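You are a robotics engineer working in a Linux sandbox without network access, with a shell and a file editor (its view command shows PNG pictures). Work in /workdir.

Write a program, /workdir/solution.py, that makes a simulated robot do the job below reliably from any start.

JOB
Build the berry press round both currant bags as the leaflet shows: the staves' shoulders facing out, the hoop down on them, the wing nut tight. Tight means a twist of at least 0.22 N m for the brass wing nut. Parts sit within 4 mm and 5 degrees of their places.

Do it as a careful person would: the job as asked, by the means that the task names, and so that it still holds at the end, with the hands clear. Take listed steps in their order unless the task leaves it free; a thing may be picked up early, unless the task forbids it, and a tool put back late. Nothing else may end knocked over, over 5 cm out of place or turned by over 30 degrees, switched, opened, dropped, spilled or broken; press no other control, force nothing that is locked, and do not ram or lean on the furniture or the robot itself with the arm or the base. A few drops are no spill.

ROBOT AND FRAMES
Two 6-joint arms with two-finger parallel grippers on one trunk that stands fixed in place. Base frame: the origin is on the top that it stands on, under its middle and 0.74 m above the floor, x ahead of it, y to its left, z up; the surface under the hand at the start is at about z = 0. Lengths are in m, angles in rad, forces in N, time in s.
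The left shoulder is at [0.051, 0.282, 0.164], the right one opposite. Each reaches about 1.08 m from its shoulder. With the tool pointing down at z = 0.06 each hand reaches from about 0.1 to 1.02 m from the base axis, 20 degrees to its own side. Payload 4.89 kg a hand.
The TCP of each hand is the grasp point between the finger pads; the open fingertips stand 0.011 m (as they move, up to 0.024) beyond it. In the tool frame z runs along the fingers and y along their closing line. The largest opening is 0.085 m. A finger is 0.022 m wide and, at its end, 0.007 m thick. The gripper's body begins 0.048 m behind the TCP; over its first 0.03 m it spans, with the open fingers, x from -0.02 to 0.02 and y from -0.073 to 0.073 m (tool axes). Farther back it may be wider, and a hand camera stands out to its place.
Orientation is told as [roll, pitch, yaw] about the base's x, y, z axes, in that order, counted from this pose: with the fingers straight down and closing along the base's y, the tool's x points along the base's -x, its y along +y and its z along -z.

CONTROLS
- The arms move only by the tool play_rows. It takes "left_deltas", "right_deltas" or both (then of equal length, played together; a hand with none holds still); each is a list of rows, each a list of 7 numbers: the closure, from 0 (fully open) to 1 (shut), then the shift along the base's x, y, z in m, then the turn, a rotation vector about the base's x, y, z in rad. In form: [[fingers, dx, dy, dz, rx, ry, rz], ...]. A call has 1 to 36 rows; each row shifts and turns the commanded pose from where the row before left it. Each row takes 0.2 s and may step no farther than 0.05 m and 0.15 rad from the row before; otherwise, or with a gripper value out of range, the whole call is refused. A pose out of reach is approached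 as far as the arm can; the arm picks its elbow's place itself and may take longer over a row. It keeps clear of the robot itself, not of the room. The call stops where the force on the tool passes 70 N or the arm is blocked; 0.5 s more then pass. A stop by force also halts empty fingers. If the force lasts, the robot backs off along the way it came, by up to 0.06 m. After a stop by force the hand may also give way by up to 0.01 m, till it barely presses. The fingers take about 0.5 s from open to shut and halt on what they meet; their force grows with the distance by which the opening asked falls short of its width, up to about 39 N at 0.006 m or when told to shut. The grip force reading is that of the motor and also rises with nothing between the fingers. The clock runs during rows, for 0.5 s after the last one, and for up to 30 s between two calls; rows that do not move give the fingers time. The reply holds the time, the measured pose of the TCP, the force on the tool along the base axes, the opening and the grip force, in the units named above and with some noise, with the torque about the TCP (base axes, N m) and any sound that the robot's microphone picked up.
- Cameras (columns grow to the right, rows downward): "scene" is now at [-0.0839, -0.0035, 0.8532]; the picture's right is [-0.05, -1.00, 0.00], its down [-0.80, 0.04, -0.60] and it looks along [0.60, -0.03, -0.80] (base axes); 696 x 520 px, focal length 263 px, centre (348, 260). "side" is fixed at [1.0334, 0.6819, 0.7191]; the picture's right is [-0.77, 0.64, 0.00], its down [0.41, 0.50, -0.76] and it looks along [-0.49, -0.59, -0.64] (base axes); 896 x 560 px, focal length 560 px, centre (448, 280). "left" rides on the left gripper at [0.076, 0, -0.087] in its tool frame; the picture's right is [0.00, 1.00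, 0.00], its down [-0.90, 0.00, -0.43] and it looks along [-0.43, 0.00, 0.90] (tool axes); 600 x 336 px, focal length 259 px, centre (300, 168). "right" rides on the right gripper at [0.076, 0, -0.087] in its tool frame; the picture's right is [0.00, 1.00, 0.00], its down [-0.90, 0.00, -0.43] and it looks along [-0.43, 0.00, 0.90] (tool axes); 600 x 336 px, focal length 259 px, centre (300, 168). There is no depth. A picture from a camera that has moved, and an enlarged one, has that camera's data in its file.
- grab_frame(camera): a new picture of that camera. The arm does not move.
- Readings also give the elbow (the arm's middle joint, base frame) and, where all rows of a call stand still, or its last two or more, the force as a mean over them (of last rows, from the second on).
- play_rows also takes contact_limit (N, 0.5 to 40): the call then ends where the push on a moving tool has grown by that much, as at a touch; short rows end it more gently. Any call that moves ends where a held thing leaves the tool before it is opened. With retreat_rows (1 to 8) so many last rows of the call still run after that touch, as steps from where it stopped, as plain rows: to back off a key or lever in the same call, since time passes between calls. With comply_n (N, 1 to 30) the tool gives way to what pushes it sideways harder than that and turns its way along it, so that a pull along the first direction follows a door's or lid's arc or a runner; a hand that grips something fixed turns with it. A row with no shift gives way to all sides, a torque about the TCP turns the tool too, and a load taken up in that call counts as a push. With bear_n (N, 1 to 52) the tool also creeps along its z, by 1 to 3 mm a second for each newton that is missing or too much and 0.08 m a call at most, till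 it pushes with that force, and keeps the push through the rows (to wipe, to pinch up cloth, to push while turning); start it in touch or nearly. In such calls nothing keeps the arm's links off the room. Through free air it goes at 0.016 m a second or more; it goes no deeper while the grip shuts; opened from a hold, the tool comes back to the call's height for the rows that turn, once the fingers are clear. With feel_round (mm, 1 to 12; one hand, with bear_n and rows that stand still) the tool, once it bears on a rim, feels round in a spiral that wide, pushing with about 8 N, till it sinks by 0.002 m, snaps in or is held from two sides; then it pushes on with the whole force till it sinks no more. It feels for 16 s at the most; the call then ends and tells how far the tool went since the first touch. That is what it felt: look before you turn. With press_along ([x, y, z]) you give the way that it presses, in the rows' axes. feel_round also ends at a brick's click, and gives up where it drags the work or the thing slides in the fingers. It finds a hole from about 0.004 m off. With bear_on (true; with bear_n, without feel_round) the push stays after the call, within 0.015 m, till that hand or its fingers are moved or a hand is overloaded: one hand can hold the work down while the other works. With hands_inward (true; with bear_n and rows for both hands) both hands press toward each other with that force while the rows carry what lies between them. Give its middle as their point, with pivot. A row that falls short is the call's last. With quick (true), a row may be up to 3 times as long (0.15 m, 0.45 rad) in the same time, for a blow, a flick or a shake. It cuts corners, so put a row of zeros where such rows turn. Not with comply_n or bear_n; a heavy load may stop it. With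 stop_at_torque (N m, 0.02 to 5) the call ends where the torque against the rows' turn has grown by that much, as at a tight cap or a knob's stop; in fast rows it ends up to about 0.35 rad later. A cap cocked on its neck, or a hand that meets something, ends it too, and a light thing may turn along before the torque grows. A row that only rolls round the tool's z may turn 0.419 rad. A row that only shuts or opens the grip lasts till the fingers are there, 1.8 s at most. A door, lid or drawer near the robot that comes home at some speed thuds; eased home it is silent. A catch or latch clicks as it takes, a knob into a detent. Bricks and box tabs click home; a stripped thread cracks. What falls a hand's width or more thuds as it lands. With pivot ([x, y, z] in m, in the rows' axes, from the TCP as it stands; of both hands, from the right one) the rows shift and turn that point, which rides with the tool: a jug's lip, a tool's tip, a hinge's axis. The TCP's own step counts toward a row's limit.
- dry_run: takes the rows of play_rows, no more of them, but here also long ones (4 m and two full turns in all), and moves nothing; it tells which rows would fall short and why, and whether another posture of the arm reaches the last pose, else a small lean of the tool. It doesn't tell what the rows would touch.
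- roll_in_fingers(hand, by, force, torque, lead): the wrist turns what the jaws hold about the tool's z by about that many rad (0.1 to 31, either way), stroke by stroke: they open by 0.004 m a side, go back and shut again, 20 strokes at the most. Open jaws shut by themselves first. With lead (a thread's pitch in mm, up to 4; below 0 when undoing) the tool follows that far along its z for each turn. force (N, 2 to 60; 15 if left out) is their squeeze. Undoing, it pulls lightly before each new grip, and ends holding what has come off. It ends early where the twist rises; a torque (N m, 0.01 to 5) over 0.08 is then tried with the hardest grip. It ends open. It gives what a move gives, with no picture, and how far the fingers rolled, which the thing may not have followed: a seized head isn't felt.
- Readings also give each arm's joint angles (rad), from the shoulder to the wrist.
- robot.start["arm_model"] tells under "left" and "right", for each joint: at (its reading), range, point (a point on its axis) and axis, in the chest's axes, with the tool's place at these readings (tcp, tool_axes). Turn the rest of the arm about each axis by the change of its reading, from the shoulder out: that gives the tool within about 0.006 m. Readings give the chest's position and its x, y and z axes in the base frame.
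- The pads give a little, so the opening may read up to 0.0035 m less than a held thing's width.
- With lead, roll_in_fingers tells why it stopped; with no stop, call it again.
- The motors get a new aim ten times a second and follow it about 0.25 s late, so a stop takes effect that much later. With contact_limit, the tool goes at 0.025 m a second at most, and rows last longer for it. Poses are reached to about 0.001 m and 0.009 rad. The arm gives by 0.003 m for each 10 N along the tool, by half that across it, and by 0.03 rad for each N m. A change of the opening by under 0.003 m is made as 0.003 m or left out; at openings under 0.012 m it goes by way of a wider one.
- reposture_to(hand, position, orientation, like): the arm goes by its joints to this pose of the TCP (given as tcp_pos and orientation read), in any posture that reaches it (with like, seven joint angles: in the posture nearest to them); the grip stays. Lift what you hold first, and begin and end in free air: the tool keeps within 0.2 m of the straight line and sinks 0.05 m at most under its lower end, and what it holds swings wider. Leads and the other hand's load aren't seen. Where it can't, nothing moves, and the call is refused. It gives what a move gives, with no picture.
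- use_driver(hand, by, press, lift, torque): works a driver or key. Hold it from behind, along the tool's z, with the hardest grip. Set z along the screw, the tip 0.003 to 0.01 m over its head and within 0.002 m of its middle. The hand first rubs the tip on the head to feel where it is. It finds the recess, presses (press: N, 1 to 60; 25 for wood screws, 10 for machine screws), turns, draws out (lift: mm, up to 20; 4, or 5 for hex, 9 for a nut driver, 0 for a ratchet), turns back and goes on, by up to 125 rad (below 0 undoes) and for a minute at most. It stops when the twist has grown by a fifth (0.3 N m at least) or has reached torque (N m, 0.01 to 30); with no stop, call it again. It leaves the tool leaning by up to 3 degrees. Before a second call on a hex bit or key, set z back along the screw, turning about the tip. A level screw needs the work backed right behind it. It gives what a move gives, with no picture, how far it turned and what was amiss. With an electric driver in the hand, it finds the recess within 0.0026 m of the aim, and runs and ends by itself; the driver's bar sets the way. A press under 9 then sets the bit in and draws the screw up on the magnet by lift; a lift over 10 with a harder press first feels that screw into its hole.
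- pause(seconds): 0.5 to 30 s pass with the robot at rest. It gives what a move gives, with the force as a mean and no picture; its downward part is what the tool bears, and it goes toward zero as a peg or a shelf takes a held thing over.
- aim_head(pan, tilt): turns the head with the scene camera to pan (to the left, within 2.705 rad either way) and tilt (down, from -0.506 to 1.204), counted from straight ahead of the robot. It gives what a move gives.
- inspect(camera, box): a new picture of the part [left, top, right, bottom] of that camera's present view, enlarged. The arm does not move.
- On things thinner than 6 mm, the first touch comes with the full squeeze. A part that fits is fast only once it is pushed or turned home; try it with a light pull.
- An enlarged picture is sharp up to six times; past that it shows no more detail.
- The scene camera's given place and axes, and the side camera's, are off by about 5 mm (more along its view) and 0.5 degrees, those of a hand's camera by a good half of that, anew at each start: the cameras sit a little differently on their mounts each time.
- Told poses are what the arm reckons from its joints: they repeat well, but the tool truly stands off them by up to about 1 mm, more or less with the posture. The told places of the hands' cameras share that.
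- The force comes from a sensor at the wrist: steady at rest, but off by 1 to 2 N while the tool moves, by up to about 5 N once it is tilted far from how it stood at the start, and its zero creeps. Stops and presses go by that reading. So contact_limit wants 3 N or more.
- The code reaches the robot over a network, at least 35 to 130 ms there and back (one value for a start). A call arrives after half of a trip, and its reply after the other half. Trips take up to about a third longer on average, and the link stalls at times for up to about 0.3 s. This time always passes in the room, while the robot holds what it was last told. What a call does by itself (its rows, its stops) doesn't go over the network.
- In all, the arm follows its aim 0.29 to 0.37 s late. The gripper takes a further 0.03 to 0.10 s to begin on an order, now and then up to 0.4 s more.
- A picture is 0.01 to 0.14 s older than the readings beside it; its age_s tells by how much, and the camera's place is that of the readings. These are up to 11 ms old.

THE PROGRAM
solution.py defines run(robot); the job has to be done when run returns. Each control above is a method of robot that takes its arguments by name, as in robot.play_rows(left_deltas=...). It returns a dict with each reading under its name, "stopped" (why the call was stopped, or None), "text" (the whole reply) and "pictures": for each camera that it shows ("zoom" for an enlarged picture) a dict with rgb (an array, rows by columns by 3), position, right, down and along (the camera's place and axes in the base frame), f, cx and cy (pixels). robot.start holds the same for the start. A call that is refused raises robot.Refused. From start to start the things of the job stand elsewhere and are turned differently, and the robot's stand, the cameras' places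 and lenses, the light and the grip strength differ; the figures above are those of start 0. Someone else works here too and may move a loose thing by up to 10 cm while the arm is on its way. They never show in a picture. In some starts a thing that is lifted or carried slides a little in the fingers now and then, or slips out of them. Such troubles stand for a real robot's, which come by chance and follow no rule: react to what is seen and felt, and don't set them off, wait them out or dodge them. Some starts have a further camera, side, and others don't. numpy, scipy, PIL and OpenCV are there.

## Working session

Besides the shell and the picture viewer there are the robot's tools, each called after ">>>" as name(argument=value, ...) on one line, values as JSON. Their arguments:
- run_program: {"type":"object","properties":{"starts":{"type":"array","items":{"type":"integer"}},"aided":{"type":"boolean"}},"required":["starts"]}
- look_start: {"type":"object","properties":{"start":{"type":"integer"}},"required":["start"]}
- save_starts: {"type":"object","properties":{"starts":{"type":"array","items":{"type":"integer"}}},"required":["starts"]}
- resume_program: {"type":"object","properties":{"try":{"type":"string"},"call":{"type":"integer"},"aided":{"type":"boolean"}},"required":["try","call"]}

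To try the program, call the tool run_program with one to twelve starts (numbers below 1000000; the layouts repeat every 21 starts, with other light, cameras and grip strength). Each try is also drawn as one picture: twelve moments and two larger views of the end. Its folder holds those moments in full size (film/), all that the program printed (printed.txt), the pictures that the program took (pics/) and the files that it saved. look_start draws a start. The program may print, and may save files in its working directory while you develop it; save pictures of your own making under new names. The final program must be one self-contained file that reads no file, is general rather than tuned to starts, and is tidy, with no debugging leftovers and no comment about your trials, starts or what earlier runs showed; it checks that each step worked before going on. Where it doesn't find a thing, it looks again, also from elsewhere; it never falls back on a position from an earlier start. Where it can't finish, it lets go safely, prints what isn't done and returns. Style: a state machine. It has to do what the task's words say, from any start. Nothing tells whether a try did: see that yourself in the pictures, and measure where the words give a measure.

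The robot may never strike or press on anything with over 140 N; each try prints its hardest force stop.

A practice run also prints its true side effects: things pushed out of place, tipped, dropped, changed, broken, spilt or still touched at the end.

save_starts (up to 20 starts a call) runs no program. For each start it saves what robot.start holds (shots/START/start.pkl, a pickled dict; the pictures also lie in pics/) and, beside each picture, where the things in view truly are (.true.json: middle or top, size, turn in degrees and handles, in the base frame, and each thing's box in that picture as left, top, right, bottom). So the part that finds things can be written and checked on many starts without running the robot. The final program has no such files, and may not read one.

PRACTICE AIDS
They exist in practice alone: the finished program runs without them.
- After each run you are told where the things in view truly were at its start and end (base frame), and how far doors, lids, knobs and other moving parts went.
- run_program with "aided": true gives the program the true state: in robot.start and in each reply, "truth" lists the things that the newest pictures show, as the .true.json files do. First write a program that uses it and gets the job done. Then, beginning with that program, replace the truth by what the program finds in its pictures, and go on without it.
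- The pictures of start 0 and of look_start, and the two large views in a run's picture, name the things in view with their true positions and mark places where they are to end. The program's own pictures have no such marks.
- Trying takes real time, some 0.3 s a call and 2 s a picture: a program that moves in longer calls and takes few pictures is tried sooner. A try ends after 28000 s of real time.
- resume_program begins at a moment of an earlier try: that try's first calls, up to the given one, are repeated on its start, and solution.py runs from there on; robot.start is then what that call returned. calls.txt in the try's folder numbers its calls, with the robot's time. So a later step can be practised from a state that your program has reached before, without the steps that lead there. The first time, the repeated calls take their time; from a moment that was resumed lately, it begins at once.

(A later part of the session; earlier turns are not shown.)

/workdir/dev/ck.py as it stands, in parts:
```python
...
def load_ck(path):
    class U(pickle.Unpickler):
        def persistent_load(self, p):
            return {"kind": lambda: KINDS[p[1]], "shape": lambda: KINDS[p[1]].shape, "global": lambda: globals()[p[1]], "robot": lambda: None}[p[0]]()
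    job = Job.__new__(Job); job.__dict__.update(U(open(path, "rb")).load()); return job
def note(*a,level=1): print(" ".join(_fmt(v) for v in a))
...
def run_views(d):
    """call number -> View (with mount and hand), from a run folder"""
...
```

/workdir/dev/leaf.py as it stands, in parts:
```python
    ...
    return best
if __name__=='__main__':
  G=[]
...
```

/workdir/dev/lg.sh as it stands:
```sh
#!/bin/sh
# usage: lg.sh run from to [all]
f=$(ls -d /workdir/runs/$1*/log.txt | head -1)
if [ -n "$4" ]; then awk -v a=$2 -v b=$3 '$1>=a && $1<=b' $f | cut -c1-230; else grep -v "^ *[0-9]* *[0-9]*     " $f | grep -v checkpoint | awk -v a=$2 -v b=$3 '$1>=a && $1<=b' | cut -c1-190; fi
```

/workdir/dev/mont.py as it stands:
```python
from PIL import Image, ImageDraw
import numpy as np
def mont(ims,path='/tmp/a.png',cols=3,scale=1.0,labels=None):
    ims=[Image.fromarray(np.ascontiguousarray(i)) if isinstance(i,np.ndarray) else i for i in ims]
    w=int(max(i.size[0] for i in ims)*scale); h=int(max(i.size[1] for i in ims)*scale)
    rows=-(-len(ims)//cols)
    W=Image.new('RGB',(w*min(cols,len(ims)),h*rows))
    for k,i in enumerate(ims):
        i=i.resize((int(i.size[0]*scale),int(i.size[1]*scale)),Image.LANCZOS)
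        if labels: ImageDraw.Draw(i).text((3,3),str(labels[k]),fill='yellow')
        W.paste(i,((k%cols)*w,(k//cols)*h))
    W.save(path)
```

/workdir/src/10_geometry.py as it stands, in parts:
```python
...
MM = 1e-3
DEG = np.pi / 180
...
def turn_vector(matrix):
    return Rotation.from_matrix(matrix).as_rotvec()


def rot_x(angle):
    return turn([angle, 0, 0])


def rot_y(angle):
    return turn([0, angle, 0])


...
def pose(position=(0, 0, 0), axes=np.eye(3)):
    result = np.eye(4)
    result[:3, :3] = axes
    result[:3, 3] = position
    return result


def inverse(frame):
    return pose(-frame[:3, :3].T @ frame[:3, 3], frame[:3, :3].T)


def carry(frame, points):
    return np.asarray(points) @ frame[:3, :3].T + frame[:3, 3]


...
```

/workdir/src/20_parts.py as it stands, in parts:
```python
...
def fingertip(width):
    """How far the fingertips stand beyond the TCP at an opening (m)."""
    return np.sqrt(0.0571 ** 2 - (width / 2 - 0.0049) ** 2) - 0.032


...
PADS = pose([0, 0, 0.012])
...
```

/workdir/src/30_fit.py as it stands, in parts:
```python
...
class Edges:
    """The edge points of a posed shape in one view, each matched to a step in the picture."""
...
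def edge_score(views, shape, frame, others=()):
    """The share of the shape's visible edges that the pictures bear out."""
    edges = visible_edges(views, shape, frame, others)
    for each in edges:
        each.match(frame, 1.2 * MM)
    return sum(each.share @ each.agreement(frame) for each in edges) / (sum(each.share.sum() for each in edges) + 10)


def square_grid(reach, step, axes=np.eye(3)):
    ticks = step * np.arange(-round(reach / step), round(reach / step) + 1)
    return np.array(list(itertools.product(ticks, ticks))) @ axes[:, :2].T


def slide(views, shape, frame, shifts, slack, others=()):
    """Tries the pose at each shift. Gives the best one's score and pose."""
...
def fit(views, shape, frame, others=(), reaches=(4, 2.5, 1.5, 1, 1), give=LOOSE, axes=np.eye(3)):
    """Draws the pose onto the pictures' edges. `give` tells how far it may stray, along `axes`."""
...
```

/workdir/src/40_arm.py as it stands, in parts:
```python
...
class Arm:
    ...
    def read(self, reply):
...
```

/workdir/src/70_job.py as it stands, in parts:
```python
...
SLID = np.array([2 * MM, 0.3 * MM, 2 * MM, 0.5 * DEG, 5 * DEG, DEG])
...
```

>>> resume_program(try="015_start12", call=742)

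```text
start 12: the program ran to its end; ended at 1521 s after 130 calls; force stops 0; side effects: berry nut is still touched; picture: runs/016_start12/film.png
truly, at the start (base frame, m): red press base middle [0.472, 0.0, 0.099], turned 90.0 degrees; oak press stave middle [0.444, -0.126, 0.042], turned -6.0 degrees; oak press stave middle [0.606, -0.432, 0.056], turned -123.0 degrees; oak press stave middle [0.314, -0.268, 0.009], turned -67.0 degrees; oak press stave middle [0.402, -0.249, 0.056], turned 180.0 degrees; oak press stave middle [0.402, -0.193, 0.056], turned 180.0 degrees; oak press stave middle [0.494, -0.444, 0.056], turned -177.0 degrees; oak press stave middle [0.658, -0.104, 0.009], turned -151.0 degrees; oak press stave middle [0.467, -0.305, 0.056], turned 0.0 degrees; oak press stave middle [0.352, -0.175, 0.048], turned -58.0 degrees; oak press stave middle [0.355, -0.223, 0.048], turned 66.0 degrees; muslin currant bag middle [0.546, -0.235, 0.043], turned 90.0 degrees; half-round press board middle [0.593, 0.461, 0.021], turned -80.0 degrees; dark press block middle [0.367, 0.438, 0.019], turned -91.0 degrees; muslin currant bag middle [0.55, -0.375, 0.043], turned -90.0 degrees; half-round press board middle [0.648, 0.225, 0.022], turned 119.0 degrees
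truly, at the end (base frame, m): red press base middle [0.472, 0.0, 0.099], turned 90.0 degrees; oak press stave middle [0.502, -0.054, 0.078], turned -54.0 degrees; oak press stave middle [0.399, -0.02, 0.078], turned -162.0 degrees; oak press stave middle [0.462, -0.067, 0.078], turned -91.0 degrees; oak press stave middle [0.423, 0.054, 0.078], turned 127.0 degrees; oak press stave middle [0.462, 0.067, 0.078], turned 90.0 degrees; oak press stave middle [0.526, -0.021, 0.078], turned -18.0 degrees; oak press stave middle [0.423, -0.054, 0.078], turned -126.0 degrees; oak press stave middle [0.399, 0.021, 0.078], turned 162.0 degrees; oak press stave middle [0.501, 0.054, 0.078], turned 54.0 degrees; oak press stave middle [0.526, 0.02, 0.078], turned 18.0 degrees; muslin currant bag middle [0.493, -0.001, 0.065], turned -89.0 degrees; half-round press board middle [0.431, 0.0, 0.114], turned 89.0 degrees; dark press block middle [0.463, 0.025, 0.14], turned 89.0 degrees; muslin currant bag middle [0.432, 0.0, 0.065], turned 88.0 degrees; half-round press board middle [0.495, 0.0, 0.114], turned -89.0 degrees
0
step roll 0.471 z 198.3 Tz 0.62 [0.2 -1.6 -0.3] [0.21 -0.03] 31.2 1444.1
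step roll 0.440 z 198.3 Tz 0.44 [0.7 -5.2 -0.2] [0.32 -0.08] 31.2 1446.2
step roll 0.411 z 198.3 Tz 0.56 [0 -4.3 -0.2] [-0.13 0.21] 31.2 1448.3
step roll 0.384 z 198.3 Tz 0.65 [0.1 -4 -0.1] [-0.06 0.19] 31.6 1450.4
step roll 0.357 z 198.3 Tz 0.49 [-1.2 -1.2 -0.4] [-0.1 0.21] 31.6 1452.5
step roll 0.322 z 198.4 Tz 0.87 [-3.8 -1.2 -0.1] [0.44 -0.22] 31.6 1454.8
still roll 0.319 z 198.4 Tz 0.44 [-4.2 -1.1 -0.1] [0.05 0.19] 31.6 1456.0
still roll 0.317 z 198.4 Tz 0.75 [-4 -0.2 -0.1] [0.16 -0.11] 31.6 1457.3
open roll 0.305 z 198.7 Tz 0.02 [-0.2 -0.9 -0.4] [0.12 -0.04] 46 1460.8
shut roll 0.313 z 199.1 Tz 0.36 [0.1 3 0.6] [-0.07 0.33] 31.6 1468.0
back roll 0.323 z 199.1 Tz -0.02 [0.1 3 0.4] [0.13 0.17] 31.6 1470.1
back roll 0.339 z 199.1 Tz -0.04 [0.4 2.6 0.1] [0.38 -0.02] 31.2 1472.2
back roll 0.367 z 199.1 Tz 0.05 [1.6 3.2 0.1] [-0.01 0.18] 31.2 1474.3
back roll 0.388 z 199.2 Tz 0.03 [0.4 2.6 0.1] [0.21 0.06] 31.2 1476.4
back roll 0.409 z 199.1 Tz 0.04 [0.8 3 0] [-0.02 0.09] 30.8 1478.5
back roll 0.429 z 199.1 Tz 0.10 [2.8 2.9 -0.3] [0.35 -0.11] 30.8 1480.6
back roll 0.449 z 199.2 Tz -0.14 [2.5 2.8 0] [0.06 0.07] 30.4 1482.9
back roll 0.463 z 199.2 Tz 0.07 [1.9 3.5 1] [0.42 -0.15] 30.4 1485.0
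back roll 0.475 z 199.1 Tz -0.24 [-0.8 4.3 0.5] [0.04 0.13] 30.4 1487.2
back roll 0.494 z 199.2 Tz -0.19 [-1.1 4 1.5] [0.27 0.18] 30.4 1489.3
back roll 0.511 z 199.2 Tz -0.38 [0.3 2.6 0.5] [0.74 0.09] 30.4 1491.4
back roll 0.534 z 199.1 Tz -0.40 [-0.8 4.1 2.1] [0.43 0.15] 30.4 1493.5
back roll 0.550 z 199.2 Tz -0.49 [0.1 3.5 -0.2] [0.1 -0.06] 30.8 1495.6
back roll 0.575 z 199.2 Tz -0.49 [3.5 2.5 -0.4] [0.14 -0.06] 30.8 1497.7
back roll 0.589 z 199.2 Tz -0.47 [0.9 2.4 -0.3] [0.32 0.05] 30.8 1499.8
back roll 0.613 z 199.1 Tz -0.46 [1 2.7 -0.4] [0.14 -0.07] 30.8 1501.9
back roll 0.634 z 199.1 Tz -0.43 [3.6 2.5 0] [0.49 0.06] 30.8 1504.0
back roll 0.650 z 199.1 Tz -0.44 [-0.6 3.9 1.7] [0.38 0.09] 30.8 1506.1
back roll 0.674 z 199.1 Tz -0.37 [-1.4 4.5 1.8] [0.23 0.02] 30.8 1508.2
back roll 0.691 z 199.1 Tz -0.34 [-0.9 4.1 0.2] [0 -0.09] 30.8 1510.3
back roll 0.716 z 199.1 Tz -0.33 [-0.3 4.1 -0.2] [-0.02 -0.13] 30.8 1512.4
back roll 0.736 z 199.1 Tz -0.34 [-0.3 4.2 -0.1] [-0.1 -0.12] 30.8 1514.5
back roll 0.759 z 199.1 Tz -0.30 [3.7 2.7 -0.1] [0.14 -0.15] 30.8 1516.6
back roll 0.775 z 199.1 Tz -0.25 [0.8 3 0.1] [0.37 0.09] 30.8 1518.7
back roll 0.796 z 199.1 Tz -0.23 [0 3.3 0.7] [0.47 0.19] 30.8 1520.8
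```

```bash
cd /workdir; head -52 runs/016_start12/printed.txt | cut -c1-150; grep " base " runs/016_start12/log.txt
```

```text
still roll 2.901 z 198.5 Tz 0.01 [-2.1 -2.8 -0.2] [-0.04 0.15] 30.8 1376.9
still roll 2.901 z 198.5 Tz 0.01 [-2.1 -3.1 -0.2] [0.06 -0.08] 30.8 1378.2
still roll 2.901 z 198.5 Tz 0.02 [-3 -3.1 0.1] [0.13 -0.12] 30.8 1379.4
clock: 1379.4
left_tcp_pos: [0.4625, 0.0001, 0.1985]
left_orientation: [0.002, -0.003, 2.327]
left_force: [-3.0, -3.1, 0.1]
left_mean force: [-2.72, -2.82, 0.36]
left_wrist_torque: [0.13, -0.12, 0.02]
left_grip_width: 0.0308
left_gripper_force: 38.8
left_joint angles: [0.574, 0.236, 0.0, 1.689, 1.922, 1.569, 2.901]
left_elbow: [0.14, 0.36, 0.5771]
right_tcp_pos: [0.34, -0.5599, 0.48]
right_orientation: [0.001, 0.002, 0.007]
right_force: [0.5, -0.9, 0.2]
right_mean force: [0.31, -0.67, 0.16]
right_wrist_torque: [0.14, 0.13, -0.01]
right_grip_width: 0.042
right_gripper_force: 0.0
right_joint angles: [-0.906, -0.412, 0.0, 1.538, 1.122, 1.571, -0.913]
right_elbow: [-0.0401, -0.2822, 0.553]
left joints allow a turn about the tool's z of: [5.934, -0.175]
chest position: [-0.0001, -0.0, 0.1639]
chest axes: [[1.0, 0.0, 0.0], [0.0, 1.0, 0.0], [0.0, 0.0, 1.0]]
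head pan, tilt: [0.023, 0.969]
fast roll 1.291 z 198.1 Tz 0.02 [-0.8 -5.4 -0.4] [0.12 0.08] 30.4 1383.7
step roll 1.266 z 198.1 Tz 0.03 [-1.4 -5.3 -0.1] [0.47 0.33] 30.4 1385.8
step roll 1.237 z 198.1 Tz -0.01 [-3.2 -1.2 -0.4] [-0.18 -0.2] 30.4 1387.9
step roll 1.200 z 198.1 Tz 0.03 [-2.9 -1.5 -0.4] [0.26 0.2] 30.4 1390.0
step roll 1.178 z 198.1 Tz -0.04 [-2.2 -1.5 -0.1] [-0.16 -0.12] 30.4 1392.1
step roll 1.144 z 198.1 Tz 0.07 [-4.1 -0.4 0.1] [0.16 0.33] 30.4 1394.2
step roll 1.117 z 198.1 Tz 0.07 [-4.6 -0.3 -0.1] [0.17 0.26] 30.4 1396.3
step roll 1.086 z 198.1 Tz 0.01 [-3.6 -0.7 -0.5] [-0.38 -0.19] 30.4 1398.4
step roll 1.058 z 198.1 Tz 0.10 [-3.8 -1.1 0.8] [0.38 0.3] 30.4 1400.5
step roll 1.024 z 198.1 Tz 0.04 [-4.5 -0.1 -0.4] [-0.16 -0.04] 30.4 1402.6
step roll 0.999 z 198.1 Tz 0.02 [-2.8 -1.3 -0.6] [-0.06 -0.04] 30.4 1404.7
step roll 0.966 z 198.1 Tz 0.11 [-3 -1.4 -0.3] [0.33 0.25] 30.4 1406.8
step roll 0.937 z 198.1 Tz 0.08 [-2.8 -1.4 -0.2] [-0.1 -0.15] 30.4 1409.0
step roll 0.911 z 198.1 Tz 0.03 [-4.2 -0.1 -0.2] [-0.23 -0.03] 30.4 1411.4
step roll 0.876 z 198.1 Tz 0.18 [-3.2 -1.5 -0.1] [0.61 0.31] 30.4 1413.5
step roll 0.853 z 198.1 Tz 0.22 [-4.3 -0.4 0] [0.36 0.31] 30.4 1415.6
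step roll 0.820 z 198.1 Tz 0.28 [-4.2 -0.4 -0.4] [0.27 0.33] 30.4 1417.7
step roll 0.791 z 198.1 Tz 0.24 [-3.2 -1.6 -0.3] [0.67 0.2] 30.4 1419.8
step roll 0.760 z 198.1 Tz 0.14 [-3.7 -0.4 -0.5] [-0.42 0.03] 30.4 1421.9
step roll 0.732 z 198.1 Tz 0.19 [-3 -2.8 -0.4] [0.39 -0.04] 30.4 1424.0
step roll 0.705 z 198.1 Tz 0.26 [-4.2 0.3 0] [-0.34 0.09] 30.4 1426.1
step roll 0.676 z 198.1 Tz 0.31 [-3.6 -1.9 -0.1] [0.68 0.09] 30.4 1428.2
step roll 0.645 z 198.1 Tz 0.13 [-2.6 -2.2 -0.3] [0.13 0] 30.4 1430.6
step roll 0.616 z 198.1 Tz 0.38 [-3.5 -2.2 -0.1] [0.68 0.03] 30.4 1432.7
step roll 0.587 z 198.1 Tz 0.34 [-3.2 -0.9 -0.2] [-0.44 0.17] 30.4 1434.8
step roll 0.558 z 198.1 Tz 0.56 [-4 -0.9 0] [0.27 0.02] 30.8 1436.9
 820  1096   base 0.879 [0.551 -0.37 -0.135] -0.351
```

```bash
cd /workdir
cat > /tmp/t.py <<'E'
exec(open('/workdir/dev/ck.py').read())
for d in ('014_start0','015_start0','015_start12'):
  L=open(f'/workdir/runs/{d}/log.txt').read().split('\n')
  for f in sorted(glob.glob(f'/workdir/runs/{d}/ck*.pkl')):
    j=load_ck(f)
    if j.part is None or j.part.kind.name=='stave' and j.transfer.slot is not None: continue
    c=int(os.path.basename(f)[2:6])
    g=j.transfer.grasp; T=g.frame; tip=T[:3,3]+fingertip(g.width)*T[:3,2]
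    w=[l.split()[3] for l in L if 'gripped' in l and int(l.split()[0])<c][-1]
    loc=carry(inverse(T),j.part.shape.skin); a=loc[(abs(loc[:,0])<.011)&(loc[:,2]<fingertip(g.width))&(abs(loc[:,1])<.04),1]
    note(d,c,j.part.kind.name,j.transfer.slot,'tip',tip/MM,'z',T[:3,2],'y',T[:3,1],'camx',T[:3,0],'w',g.width/MM,w,'span',a.min()/MM,a.max()/MM,np.ptp(a)/MM)
E
python /tmp/t.py; dev/lg.sh 015_start12 0 600 | grep -v "seen\|  base\|gripped -\?0\(\.[0-9]*\)\? \|in hand 0.8" | cut -c1-150
```

```text
014_start0 116 bag 1 tip [-23.7 29.3 54.8] z [0.3 0 -1] y [0 1 0] camx [-1 0 -0.3] w 43.4 -2.2 span -22.1 19 41.1
014_start0 139 bag 0 tip [-23.7 29.3 44.8] z [0.3 0 -1] y [-0 -1 -0] camx [1 -0 0.3] w 43.4 -2.2 span -19.2 22.1 41.3
014_start0 161 bag 1 tip [24.1 29.3 53.9] z [-0.2 0 -1] y [0 1 0] camx [-1 0 0.2] w 43.4 -1.8 span -22.1 17.5 39.6
014_start0 183 bag 1 tip [23.7 29.3 54.8] z [-0.3 0 -1] y [0 1 0] camx [-1 0 0.3] w 43.4 -2.2 span -22.1 17.3 39.4
014_start0 204 bag 1 tip [23.3 29.3 45.8] z [-0.3 0 -0.9] y [0 1 0] camx [-0.9 0 0.3] w 43.4 -1.8 span -22.1 19.2 41.3
014_start0 442 hoop 0 tip [87.1 0 2.9] z [-0.2 0 -1] y [0 1 0] camx [-1 0 0.2] w 14 0.1 span -7 7 14
014_start0 464 board 0 tip [16.7 28 16.8] z [-0.3 0 -1] y [0 1 0] camx [-1 0 0.3] w 14 0.1 span -6.9 6.8 13.7
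014_start0 485 board 1 tip [-16.7 28 16.8] z [0.3 0 -1] y [0 1 0] camx [-1 0 -0.3] w 14 0.1 span -6.9 6.8 13.7
014_start0 506 block 0 tip [31 0 5] z [0 0 -1] y [0 1 0] camx [-1 0 0] w 24 -0.1 span -11.8 11.8 23.6
014_start0 528 block 1 tip [-31 0 5] z [0 0 -1] y [0 1 0] camx [-1 0 0] w 24 -0.1 span -11.8 11.8 23.6
014_start0 552 plate 0 tip [0 0 7.5] z [0 0 -1] y [0 1 0] camx [-1 0 0] w 32 -1.6 span -16 16 32
015_start0 116 bag 1 tip [-23.7 28.5 54.8] z [0.3 0 -1] y [0 1 0] camx [-1 0 -0.3] w 42.8 -4.4 span -21.3 19.8 41.1
015_start0 139 bag 0 tip [24.1 28.5 43.9] z [-0.2 0 -1] y [0 1 0] camx [-1 0 0.2] w 42.8 -1.2 span -21.3 20 41.3
015_start12 116 bag 1 tip [23.7 28.5 44.8] z [-0.3 0 -1] y [0 1 0] camx [-1 0 0.3] w 42.8 -1.2 span -21.3 20 41.3
015_start12 140 bag 0 tip [-24.1 28.5 53.9] z [0.2 0 -1] y [0 1 0] camx [-1 0 -0.2] w 42.8 -3.2 span -21.3 19.8 41.1
015_start12 348 stave None tip [-3 0 76] z [1 0 0] y [0 1 0] camx [0 0 -1] w 30 0 span -15 15 30
015_start12 369 stave None tip [-3 0 76] z [0.9 0 -0.5] y [0 1 0] camx [-0.5 0 -0.9] w 30 0 span -15 15 30
015_start12 413 stave None tip [-3 0 76] z [1 0 0] y [0 1 0] camx [0 0 -1] w 30 0 span -15 15 30
015_start12 459 stave None tip [-3 0 76] z [0.9 0 -0.5] y [0 1 0] camx [-0.5 0 -0.9] w 30 0 span -15 15 30
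015_start12 534 hoop 0 tip [-86.3 0 4.8] z [0.3 0 -0.9] y [0 1 0] camx [-0.9 0 -0.3] w 14 0 span -7 7 14
015_start12 558 board 1 tip [16.7 28 16.8] z [-0.3 0 -1] y [0 1 0] camx [-1 0 0.3] w 14 0 span -6.9 6.8 13.7
015_start12 582 board 0 tip [-9.5 28 19.5] z [0.5 0 -0.9] y [0 1 0] camx [-0.9 0 -0.5] w 14 0 span -6.9 6.8 13.7
015_start12 607 block 0 tip [-26.1 0 6.9] z [0.2 0 -1] y [0 1 0] camx [-1 0 -0.2] w 24 0 span -11.8 11.8 23.6
015_start12 631 block 1 tip [30.1 0 6.9] z [-0.2 0 -1] y [0 1 0] camx [-1 0 0.2] w 24 0 span -11.8 11.8 23.6
015_start12 657 plate 0 tip [0 0 7.5] z [0 0 -1] y [0 1 0] camx [-1 0 0] w 32 -1.6 span -16 16 32
015_start12 674 nut 0 tip [0 0 4] z [0 0 -1] y [0 1 0] camx [-1 0 0] w 32 -1.6 span -16 16 32
015_start12 743 nut 0 tip [0 0 4] z [0 0 -1] y [0 1 0] camx [-1 0 0] w 32 -1.6 span -16 16 32
015_start12 750 nut 0 tip [0 0 4] z [0 0 -1] y [0 1 0] camx [-1 0 0] w 32 -1.6 span -16 16 32
  14    16 leaflet 0.83 [0.283 0.003] 3.05
  41    33 base 0.653 [0.459 0.003] 18.1
  53    47 mount right 6 [-0.5 1.3 -2.3] [-0.258 -0.337 -0.023] 0.926 [0.462 -0] 90.1
  53    68 stock right missing {'hoop': 1, 'board': 2, 'block': 2, 'nut': 1}
  91   102 mount left 6 [-0.2 -0.7 4.6] [0.233 0.213 0.011] 0.944 [0.464 0.001] 90.1
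  91   113 stock left missing {}
  91   115 == bag 1 right [0.546 -0.234 0.044] merit 0.925 16 10 t 102.9
 101   128   gripped -1.2 38.6 [-0.2 -0.4 1.3]
 109   144   lowered [0.174 -0.41 0.467] [1.3 0.2 -2.1] [-0.06 0.19 0.09] True
 116   149   misfit 1.91 0.622
 116   151 == bag 0 right [0.551 -0.374 0.044] merit 0.5 16 3 t 205.4
 125   158   gripped -3.2 38.6 [-0.8 -0.5 3]
 129   166   in hand 0.649 0.581 [-0.2 -0.2 -0.9] [-0.087 -0.197 -0.079] 39.6
 133   172   lowered [-0.3 -0.6 0.9] [0.8 -0.6 -2.4] [0.04 0.1 0.04] True
 140   176   misfit 1.27 2.32
 140   178 == stave 0 right [0.402 -0.193 0.057] merit 0.955 16 10 t 252.7
 156   195   lowered [-0.222 0.252 -0.573] [1.1 -1.2 2.4] [0.16 0.21 0.05] True
 163   198   misfit 0.207 0.368
 163   199 == stave 9 right [0.352 -0.175 0.049] merit 0.7 16 10 t 292.7
 179   215   lowered [0.308 0.348 -0.45] [-0.1 -1.1 0.4] [0.15 0.07 0] True
 186   219   misfit 0.486 0.671
 186   220 == stave 8 right [0.355 -0.223 0.049] merit 0.955 16 10 t 333.9
 198   229   in hand 0.537 0.696 [1.6 0.3 6.1] [-0.3 0.5 1.5] 12
 202   234   lowered [0.736 -0.063 -0.236] [1.2 -0.2 0] [0.06 0.23 0.11] True
 209   239   misfit 0.394 1.02
 209   239 == stave 1 right [0.402 -0.249 0.057] merit 0.955 16 10 t 374.4
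 225   258   lowered [0.191 -0.296 0.005] [1.9 -0.5 2.2] [0.05 0.24 0.1] True
 232   261   misfit 0.174 0.821
 232   262 == stave 2 right [0.467 -0.305 0.057] merit 0.955 16 10 t 414.5
 244   273   in hand 0.61 0.693 [1.8 -0.6 7.9] [0.1 -0 -0.9] 12
 248   278   lowered [0.018 0.217 -0.658] [1.5 -0.3 1.9] [0.01 0.21 0.11] True
 255   281   misfit 0.639 0.829
 255   282 == stave 7 right [0.494 -0.443 0.057] merit 0.955 16 10 t 459.4
 268   294   in hand 0.796 0.767 [1.4 0.1 1.1] [0.15 -0.17 -0.068] 12
 272   299   lowered [0.1 0.5 1.9] [-0.9 -0.8 1.5] [0.11 -0.08 -0.01] True
 279   303   misfit 0.523 0.233
 279   303 == stave 3 right [0.606 -0.431 0.057] merit 0.955 16 10 t 504.9
 296   319   lowered [-0.088 0.131 -0.304] [1.4 -1.3 0.5] [0.12 0.16 0.07] True
 303   322   misfit 0.347 0.258
 303   322 == stave 6 right [0.444 -0.125 0.043] merit 0.37 16 10 t 550.9
 320   338   lowered [-0.334 0.388 -0.218] [2.1 -0.2 2.3] [-0.05 0.32 0.15] True
 327   342   misfit 0.796 0.152
 327   344 == stave None right [0.658 -0.104 0.009] merit 0.912 16 10 t 592.2
 342   357   lowered [0.7 -0 1.5] [-0.5 -0.2 1.2] [0.08 -0.07 0.01] True
 348   361 == stave None right [0.531 -0.3 0.018] merit 0.839 16 10 t 628.3
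 360   372   in hand 0.795 0.698 [-1.5 0.2 0.6] [0.028 0.046 0.017] 30
 363   374   lowered [0.2 -0.1 1.5] [3.7 -0.9 3.4] [-0.2 0.37 0.48] True
 369   379 == stave 4 right [0.516 -0.301 0.057] merit 0.955 16 10 t 662.1
 385   396   lowered [0.038 -0.112 -0.692] [0.4 -0.6 0] [0.09 0.17 0.02] True
 392   399   misfit 0.648 0.288
 392   401 == stave None right [0.314 -0.268 0.01] merit 0.912 16 10 t 706.4
 407   416   lowered [0.7 -0.1 1.2] [0.3 -1.4 1.5] [0.21 0.03 0] True
 413   420 == stave None right [0.529 -0.301 0.017] merit 0.839 16 10 t 743.8
 425   429   in hand 0.654 0.728 [-5.2 -0.1 0.1] [-0 8.1 0.3] 30
 428   432   lowered [-0.306 -0.401 0.507] [3.7 -0.2 3.6] [-0.26 0.3 0.48] True
 432   434 no route right [0.466 -0.303 0.15]
 432   434 no route right [0.536 -0.343 0.15]
 432   435 no route right [0.501 -0.323 0.15]
 432   435 !! Setback there is no way up
 459   452   audit bag 1 0.673
 459   452   audit bag 0 0.613
 459   452   audit stave 0 0.752
 459   452   audit stave 9 0.761
 459   452   audit stave 8 0.774
 459   452   audit stave 1 0.77
 459   452   audit stave 2 0.768
 459   452   audit stave 7 0.743
 459   452   audit stave 3 0.745
 459   452   audit stave 6 0.766
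 459   453   audit stave 4 0.716
 459   456   again stave 0.845
 459   457   again plate 0.831
 459   458 stock right missing {}
 459   458 == stave 5 right [0.515 -0.3 0.057] merit 0.955 16 10 t 795.6
 472   476   in hand 0.426 0.416 [-0.214 -0.119 0.172] [0.033 0.075 -0.156] 12
 476   482   lowered [0.5 -0.2 26] [-1 -1.1 0.5] [0.19 -0.12 -0.05] True
 478   486   in hand 0.431 0.392 [-0.66 0.007 -0.232] [0.076 0.016 -0.316] 12
 482   492   lowered [0.1 0.6 26.4] [-1 -0.6 0.2] [0.1 -0.08 -0.05] True
 486   497   felt [2.6 -0.3 26.6] [-0.5 -0.9 0.3] [0.13 -0.02 -0.04]
 490   501   felt [1.5 2 26.5] [-0.6 -1.3 0.3] [0.18 -0.04 -0.06]
 494   506   felt [-0.1 1.7 26] [0.1 -1.3 0.2] [0.22 -0.02 -0.09]
 498   511   felt [-1.6 0 25.9] [-0.5 -0.4 0.5] [0.11 -0.06 -0.03]
 503   518   felt [0.1 -2.2 10.4] [-0.3 -0.9 1.1] [0.18 0.02 -0.07]
 510   523   misfit 0.501 0.234
 510   524 == hoop 0 left [0.462 0.244 0.025] merit 0.955 16 10 t 157.4
 523   543   in hand 0.572 0.481 [-0.068 -0.339 -0.408] [-0.133 0.116 -0.045] 14
 527   553   lowered [0.577 -0.39 0.232] [0 -0.5 0] [0.01 0.05 0.01] True
 534   558   misfit 1.95 0.183
 534   561 == board 1 left [0.65 0.226 0.023] merit 0.437 16 3 t 939.1
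 551   589   lowered [-0.196 0.194 -0.545] [0.2 0 0.8] [0.05 0.01 0] True
 558   594   misfit 1.46 1.16
 558   596 == board 0 left [0.595 0.462 0.021] merit 0.413 16 3 t 988.6
 571   616   in hand 0.739 0.552 [-1 -1 -0.6] [-0.155 0.547 -0.579] 14
 575   626   lowered [0.411 -0.426 -0.118] [0.3 0.1 0.3] [0.04 0.05 0.03] True
 582   631   misfit 0.75 1.58
 582   633 == block 0 left [0.464 0.364 0.021] merit 0.668 16 10 t 1037.5
 583   635 no route left [0.494 0.314 0.14]
 600   666   lowered [0.6 -0.3 -1.2] [1.2 -0.2 6.9] [0.1 0.51 -0.03] False
```

```bash
cd /workdir; dev/lg.sh 015_start12 459 476 all | cut -c1-170; python - <<'E'
import cv2, numpy as np
e='/workdir/runs/015_start12'
ims=[cv2.imread(f) for f in (e+'/o0472_held.jpg', e+'/o0244_held.jpg', e+'/o0523_held.jpg', e+'/o0129_held.jpg')]
cv2.imwrite('/tmp/m.png',np.vstack([np.hstack(ims[k:k+2]) for k in (0,2)]))
E
```

```text
 459   452   base 0.858 [-0.336 -0.148 0.3] 0.00468
 459   452   audit bag 1 0.673
 459   452   audit bag 0 0.613
 459   452   audit stave 0 0.752
 459   452   audit stave 9 0.761
 459   452   audit stave 8 0.774
 459   452   audit stave 1 0.77
 459   452   audit stave 2 0.768
 459   452   audit stave 7 0.743
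 459   452   audit stave 3 0.745
 459   452   audit stave 6 0.766
 459   453   audit stave 4 0.716
 459   456   again stave 0.845
 459   457   again plate 0.831
 459   458 stock right missing {}
 459   458 checkpoint  11
 459   458 == stave 5 right [0.515 -0.3 0.057] merit 0.955 16 10 t 795.6
 460   461     right 3 {} at [491.7 -68.6 400.5] roll -0.564 F [-1.1 -1.6 0] T [0.24 -0.11 -0.06] w 28.1 None
 461   463     right 11 {} at [531.8 -256.5 212.6] roll -0.649 F [0.9 -0.5 1.8] T [0.08 0.23 -0.03] w 28.1 None
 462   463   seen 0.893 [-0.074 -0.516 0.012] 0.0487 tilt 0.167 z 9.14
 463   464     right 6 {} at [507.7 -298.9 151.9] roll -0.564 F [0 -0.5 1.6] T [0.09 0.1 -0.01] w 28.1 None
 464   465     right 4 {'contact_limit': 8} at [507.3 -299.5 142.3] roll -0.555 F [0 -1 2.7] T [0.2 0.13 0.01] w 28.1 None
 465   465   seen 0.889 [0.083 -0.195 -0.723] 0.148 tilt 0.216 z 8.39
 466   466     right 4 {} at [508.4 -300.7 142.1] roll -0.547 F [0.2 -0.9 2.2] T [0.15 0.16 0.02] w 28.1 None
 467   467     right 8 {'contact_limit': 6} at [507.6 -300.0 111.8] roll -0.55 F [1 -1.2 2.2] T [0.19 0.27 0.02] w 28.1 None
 468   468     right 3 {} at [507.7 -300.0 112.1] roll -0.552 F [0.4 -1.8 2.5] T [0.26 0.09 0.05] w 12 None
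 468   468   gripped 0 38.6 [0.4 -1.8 2.5]
 469   469     right 5 {'contact_limit': 20} at [507.4 -300.0 131.6] roll -0.55 F [0.1 -0.7 0.8] T [0.11 0.09 0] w 12 None
 470   474     right 36 {} at [468.8 -64.5 250.9] roll 2.76 F [0.2 -1 -0.4] T [0.17 0.06 -0.06] w 12 None
 471   476     right 5 {} at [468.9 -64.6 250.8] roll 2.76 F [-0.2 -1 -0.2] T [0.16 0.01 -0.06] w 12 None
 472   476   in hand 0.426 0.416 [-0.214 -0.119 0.172] [0.033 0.075 -0.156] 12
 473   477   base 0.852 [0.686 0.17 0.02] 0.00893
 474   478     right 4 {} at [469.7 -64.7 251.5] roll 2.77 F [-0.1 -0.7 -1.4] T [0.12 0.08 -0.05] w 12 None
 475   481     right 20 {'contact_limit': 8} at [470.1 -64.8 160.7] roll 2.76 F [-0.9 -0.9 0.4] T [0.15 -0.14 -0.04] w 12 stopped in row 20 (right hand): the force on the
 476   482     right 25 {'contact_limit': 6} at [470.3 -64.8 160.7] roll 2.76 F [-1 -1.1 0.5] T [0.19 -0.12 -0.05] w 12 stopped in row 5 (right hand): the force on the to
 476   482   lowered [0.5 -0.2 26] [-1 -1.1 0.5] [0.19 -0.12 -0.05] True
```

View /tmp/m.png

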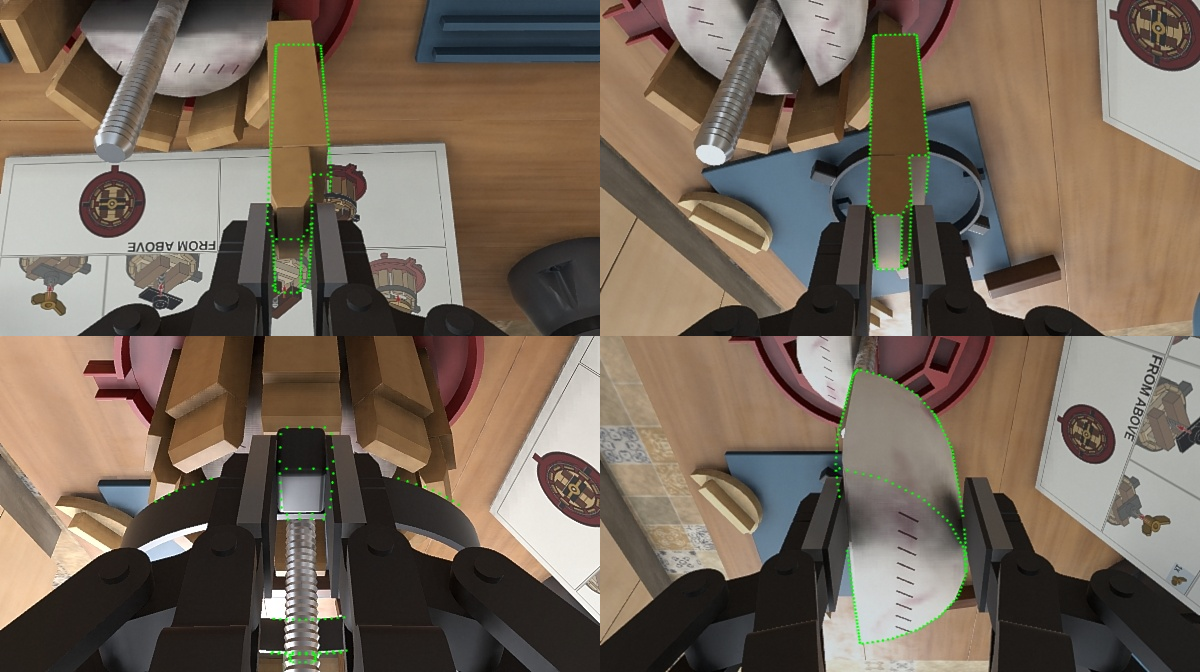

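```bash
cd /workdir; cat > dev/heldtest.py <<'E'
exec(open('/workdir/dev/ck.py').read())
def cases(d):
    get=run_views(d); cks=sorted(glob.glob(d+'/ck*.pkl')); lines=[l for l in open(d+'/log.txt')]
    for l in lines:
        if ' in hand' in l:
            c=int(l.split()[0]); nxt=[f for f in cks if int(os.path.basename(f)[2:6])>c]
            if nxt:
                job=load_ck(nxt[0]); yield c,get(c),job.part.kind,job.transfer.grasp
if __name__=='__main__':
  for c,v,kind,g in cases('/workdir/runs/015_start12'):
    if c not in (472,478): continue
    shape=kind.shape; tool=v.tool; held=inverse(g.frame); views=[v]
    swung=[tool @ PADS @ pose(axes=rot_y(a * DEG)) @ inverse(PADS) @ held for a in range(-32, 33, 2)]
    shifts = square_grid(15 * MM, MM, tool[:3, [0, 2]])
    slid = sorted((slide(views, shape, f, shifts, 0.6 * MM) for f in swung), key=first, reverse=True)
    def dd(f):
        h=inverse(PADS)@inverse(tool)@f@g.frame@PADS; return np.r_[h[:3,3]/MM,turn_vector(h[:3,:3])/DEG].round(1)
    for s,f in slid[:6]:
        for give in (SLID,np.array([2*MM,MM,2*MM,3*DEG,5*DEG,2*DEG])):
            f2=fit(views,shape,f,reaches=(2,1.5,1,.7),give=give,axes=tool[:3,:3]); note(c,s,dd(f),edge_score(views,shape,f2),dd(f2))
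E
python dev/heldtest.py
```

```text
472 0.601 [-4 0 9 -0 -32 0] 0.532 [-2.9 -0.1 9.8 -0 -33.3 -0]
472 0.601 [-4 0 9 -0 -32 0] 0.537 [-2.7 -0.1 9.5 0.3 -33.3 0]
472 0.588 [1 0 7 -0 -16 0] 0.539 [1.6 -0.1 7.4 -0.3 -15.5 0.2]
472 0.588 [1 0 7 -0 -16 0] 0.547 [1.3 -0 7.9 -0.6 -16 -0.2]
472 0.582 [1 0 7 -0 -18 0] 0.535 [1.3 -0 7.8 -0.3 -16 0]
472 0.582 [1 0 7 -0 -18 0] 0.548 [1.1 -0 8.2 -0.8 -16.7 -0.3]
472 0.579 [13 0 -15 0 14 -0] 0.498 [12.9 0.2 -15.4 0.1 13.6 -0.2]
472 0.579 [13 0 -15 0 14 -0] 0.497 [13.1 0.3 -15.6 0.5 13.6 0]
472 0.576 [14 0 -15 0 18 -0] 0.496 [14.6 0.4 -15.8 0.3 17.7 -0.1]
472 0.576 [14 0 -15 0 18 -0] 0.504 [14.8 0.5 -15.5 1 17.2 0.4]
472 0.574 [8 0 -13 0 16 -0] 0.5 [8.5 0.2 -13.4 -0 16.1 -0.4]
472 0.574 [8 0 -13 0 16 -0] 0.516 [8.3 0.2 -13.2 -0.1 16 -0.8]
478 0.605 [2 -0 7 -0 -16 -0] 0.504 [2.3 -0.3 6.5 -0.3 -15.8 0.3]
478 0.605 [2 -0 7 -0 -16 -0] 0.528 [2.7 -0.5 5.6 -0.5 -16.4 0.2]
478 0.601 [9 -0 -14 -0 18 0] 0.529 [9.3 0.2 -14.2 0.1 18.2 -0.6]
478 0.601 [9 -0 -14 -0 18 0] 0.545 [9.2 0.2 -14.1 0.5 18.1 -0.7]
478 0.597 [10 -0 -15 -0 20 0] 0.533 [10.3 0.1 -15.5 0.1 18.8 -0.4]
478 0.597 [10 -0 -15 -0 20 0] 0.544 [10.3 0.1 -15.5 0.6 18.6 -0.3]
478 0.595 [5 -0 2 -0 -18 -0] 0.511 [4 -0.2 3.7 -0.2 -16.2 -0.1]
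478 0.595 [5 -0 2 -0 -18 -0] 0.524 [4.3 -0.4 3.1 -0.5 -16 -0.7]
478 0.593 [-4 0 9 -0 -32 -0] 0.526 [-5.1 -0.1 9.9 0 -32.3 -0.3]
478 0.593 [-4 0 9 -0 -32 -0] 0.531 [-5.1 -0.1 10 0.3 -32.2 -0.3]
478 0.591 [3 -0 5 -0 -20 -0] 0.506 [2.7 -0.3 5.6 -0.3 -17.2 0.3]
478 0.591 [3 -0 5 -0 -20 -0] 0.523 [2.7 -0.4 5.5 -0.7 -17.7 0.4]
```

```bash
cd /workdir; cat > /tmp/t.py <<'E'
__name__='x'
exec(open('/workdir/dev/heldtest.py').read())
for d in ('014_start0','015_start0','015_start12'):
  for c,v,kind,g in cases('/workdir/runs/'+d):
    shape=kind.shape; tool=v.tool; held=inverse(g.frame); views=[v]
    if kind.name=='stave' and c not in (472,478,244,198,425,268): continue
    def dd(f):
        h=inverse(PADS)@inverse(tool)@f@g.frame@PADS; return np.r_[h[:3,3]/MM,turn_vector(h[:3,:3])/DEG].round(1)
    def fitted(f,give,r=(2,1.5,1,.7)):
        f=fit(views,shape,f,reaches=r,give=np.array(give)*np.repeat([MM,DEG],3),axes=tool[:3,:3]); return edge_score(views,shape,f),f
    t=time.time()
    a=fitted(tool@held,(1,.3,1,.3,.7,.5)); b=fitted(tool@held,(1,1.5,1,2,.7,3),(3,2,1.5,1,.7))
    swung=[tool @ PADS @ pose(axes=rot_y(p * DEG)@rot_x(q*DEG)) @ inverse(PADS) @ held for p in range(-30, 31, 3) for q in (-4,-2,0,2,4)]
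    shifts = square_grid(16.5 * MM, 1.5*MM, tool[:3, [0, 2]])
    slid = sorted((slide(views, shape, f, shifts, 0.8 * MM) for f in swung), key=first, reverse=True)
    w=max((fitted(f,(2,1,2,2,5,2)) for s,f in slid[:6]),key=first)
    note(d[:3],c,kind.name,len(Edges(v,shape,tool@held).own),'| firm',a[0],dd(a[1]),'| loose',b[0],dd(b[1]),'| wide',w[0],dd(w[1]),round(time.time()-t,1))
E
python /tmp/t.py
```

```text
014 107 bag 165 | firm 0.383 [-0.4 0.4 0.3 0.2 0 -0.1] | loose 0.569 [-0.1 1.4 -1.4 -0.8 -0.5 0.2] | wide 0.68 [1.3 1.1 -1.1 -1.8 -2.9 0] 0.4
014 130 bag 89 | firm 0.738 [1.5 -0.9 -1.5 -0.4 -0.1 0.2] | loose 0.817 [1.7 -1.5 -1.4 -0.1 -0 0.8] | wide 0.864 [1.7 -1.7 -1.9 2.3 1 1.1] 0.4
014 152 bag 122 | firm 0.778 [0.7 1.3 -2.3 0.4 0.2 -0.3] | loose 0.818 [0.5 1.9 -1.5 0.5 -0 -0.7] | wide 0.84 [0.5 1.7 -2 -0 1.1 -0.8] 0.4
014 174 bag 89 | firm 0.494 [-0.3 0.6 1.2 0.2 0.1 -0.1] | loose 0.789 [-0.3 2.4 -1.4 0.8 0.2 -1] | wide 0.85 [-0.7 1.4 -2.6 -1.8 1.8 -0.5] 0.3
014 195 bag 99 | firm 0.497 [-0.6 0.3 0.7 0.1 0.1 -0] | loose 0.82 [-1 1.8 -2 0.6 0.2 -0.4] | wide 0.823 [-0.7 1.5 -3.6 -2.9 1 -1] 0.3
014 433 hoop 214 | firm 0.901 [-1.5 0.6 0.6 -0.3 -0.4 -0.1] | loose 0.905 [-1.5 0.6 0.6 -0.2 -0.4 0.1] | wide 0.906 [-1.4 0.6 0.4 -0.2 -0.6 0] 0.6
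014 455 board 149 | firm 0.766 [-0.8 0.3 0.4 -0 -0.2 0.2] | loose 0.76 [-1 0.3 0.2 -0.1 -0.1 0.3] | wide 0.862 [-2.6 0.3 -0.2 -0.3 0.3 0.3] 0.4
014 476 board 184 | firm 0.844 [0.8 0.4 -0.2 -0 0.2 0.3] | loose 0.845 [0.7 0.4 -0.1 -0.2 0.2 0.3] | wide 0.848 [0.8 0.4 -0.2 -0.1 0.3 0.2] 0.4
014 497 block 90 | firm 0.74 [-0.5 -0 -0.8 -0 0.1 0.1] | loose 0.751 [-0.5 -0 -0.8 -0.1 0.2 0.1] | wide 0.723 [-0.7 -0.7 -8.1 -1 -4.7 0.8] 0.4
014 519 block 110 | firm 0.827 [-0.4 0.2 0.3 -0 -0.6 0.2] | loose 0.829 [-0.4 0.3 0.3 -0.5 -0.6 0.2] | wide 0.844 [-0.5 0.3 0.3 -0.5 -1.5 0.2] 0.4
014 542 plate 196 | firm 0.843 [-1 0.2 0.7 0 0.3 0] | loose 0.848 [-1 0.2 0.7 0 0.3 0] | wide 0.848 [-1 0.2 0.7 0.1 0.3 0] 0.4
015 105 bag 156 | firm 0.615 [-0.7 0.5 -0.2 -0 0.4 0.5] | loose 0.627 [-0.7 0.6 -0.1 -0.2 0.3 0.6] | wide 0.636 [-0.9 0.4 -0 -0.4 0.4 0.6] 0.4
015 128 bag 125 | firm 0.79 [-0.3 0.7 1 0.2 0.5 -0.3] | loose 0.805 [-0.2 1.1 1.1 -0.1 0.4 -0.8] | wide 0.815 [-0.5 0.7 1.7 2.1 2.1 -0.2] 0.4
015 105 bag 99 | firm 0.825 [-0.7 0.4 1.2 0.1 0.4 -0.1] | loose 0.839 [-0.7 0.7 1.2 -0.6 0.3 -0.5] | wide 0.854 [-0.8 0.8 1.4 -1.6 1.4 -0.5] 0.5
015 129 bag 177 | firm 0.647 [-0.6 -0 -0.2 0 -0.1 -0.1] | loose 0.64 [-0.6 0.1 -0.2 0.2 -0.1 -0.1] | wide 0.665 [-1.8 0.9 0.6 0.3 -0.1 1.1] 0.4
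015 198 stave 182 | firm 0.472 [-0.5 0.2 -0.1 -0.1 -0.2 0.3] | loose 0.609 [0 -0.1 -0.2 -1.2 0.1 1] | wide 0.856 [2.9 -0 5.8 -1.9 0.2 -0.1] 0.5
015 244 stave 182 | firm 0.595 [-0.5 -0.3 0.3 0.2 -0 -0.4] | loose 0.621 [-0.3 -0.4 0.1 0.9 0 0.9] | wide 0.86 [2.2 -0.2 8.7 0.9 -0 0.2] 0.5
015 268 stave 182 | firm 0.734 [0.1 -0.2 0.7 0.1 0.6 -0.2] | loose 0.732 [0.6 0 1.1 -0 0.2 -0.9] | wide 0.878 [0.9 -0.3 4.2 0.3 -0.3 0.4] 0.5
015 425 stave 140 | firm 0.651 [0.6 0.2 0.3 0.1 0 -0.5] | loose 0.623 [0.6 0.1 0.3 0.3 0 -0.2] | wide 0.884 [-5.2 -0.2 0.3 -0.2 8.1 0.3] 0.4
015 472 stave 182 | firm 0.379 [0.5 -0.3 0.5 -0.1 -0 -0.1] | loose 0.61 [0.3 0.6 0.1 2.2 0.2 -1.6] | wide 0.85 [3.1 -0.2 11.5 2.5 2.9 -0.7] 0.4
015 478 stave 182 | firm 0.397 [-0.5 -0.2 -0.2 -0 -0.2 -0.1] | loose 0.595 [-0.4 0.4 -0.1 2.2 0.2 -1.1] | wide 0.846 [3.4 -0.1 10.9 2.4 1.5 -1] 0.4
015 523 hoop 98 | firm 0.626 [-0.8 0.1 0.2 0.1 0 -0.1] | loose 0.634 [-0.7 0.1 0.2 0.2 0 -0.2] | wide 0.652 [-0.8 -0.2 0.4 1.7 -0.2 0.1] 0.7
015 547 board 149 | firm 0.873 [-0.7 0.1 -0.1 0 -0.2 0] | loose 0.877 [-0.8 0.1 -0.1 0.1 -0.2 0] | wide 0.877 [-0.7 0.1 -0.1 0.1 -0.3 0.1] 0.5
015 571 board 194 | firm 0.813 [-0.4 0.2 -0 0.1 0.5 0.2] | loose 0.817 [-0.3 0.2 -0.1 0.4 0.5 0.2] | wide 0.821 [-0.3 0.2 -0.2 0.4 0.6 0.2] 0.4
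015 595 block 119 | firm 0.792 [-1.1 0.1 -0.4 0 0.3 -0.1] | loose 0.795 [-1.1 0.1 -0.4 -0.2 0.3 -0] | wide 0.822 [-3.2 0.1 1.7 -0.1 -0.3 -0.1] 0.4
015 620 block 90 | firm 0.782 [1.4 -0.1 0.5 -0 0.4 -0.1] | loose 0.783 [1.5 -0.1 0.5 -0 0.4 -0.1] | wide 0.794 [1.3 -0.1 0.7 -0.1 1.6 -0.1] 0.4
015 645 plate 195 | firm 0.815 [-0.1 -0.1 1.5 -0 -0 -0] | loose 0.815 [-0.1 -0.1 1.5 -0.2 -0 -0.1] | wide 0.817 [-0.2 -0.1 1.8 -0.2 -0.1 -0.1] 0.5
015 670 nut 157 | firm 0.89 [0.4 0 0.3 -0.1 -0.1 -0.2] | loose 0.887 [0.4 0.1 0.3 -0.4 -0.1 -0.2] | wide 0.887 [0.3 0.1 0.4 -0.5 -0.2 -0.2] 0.4
```

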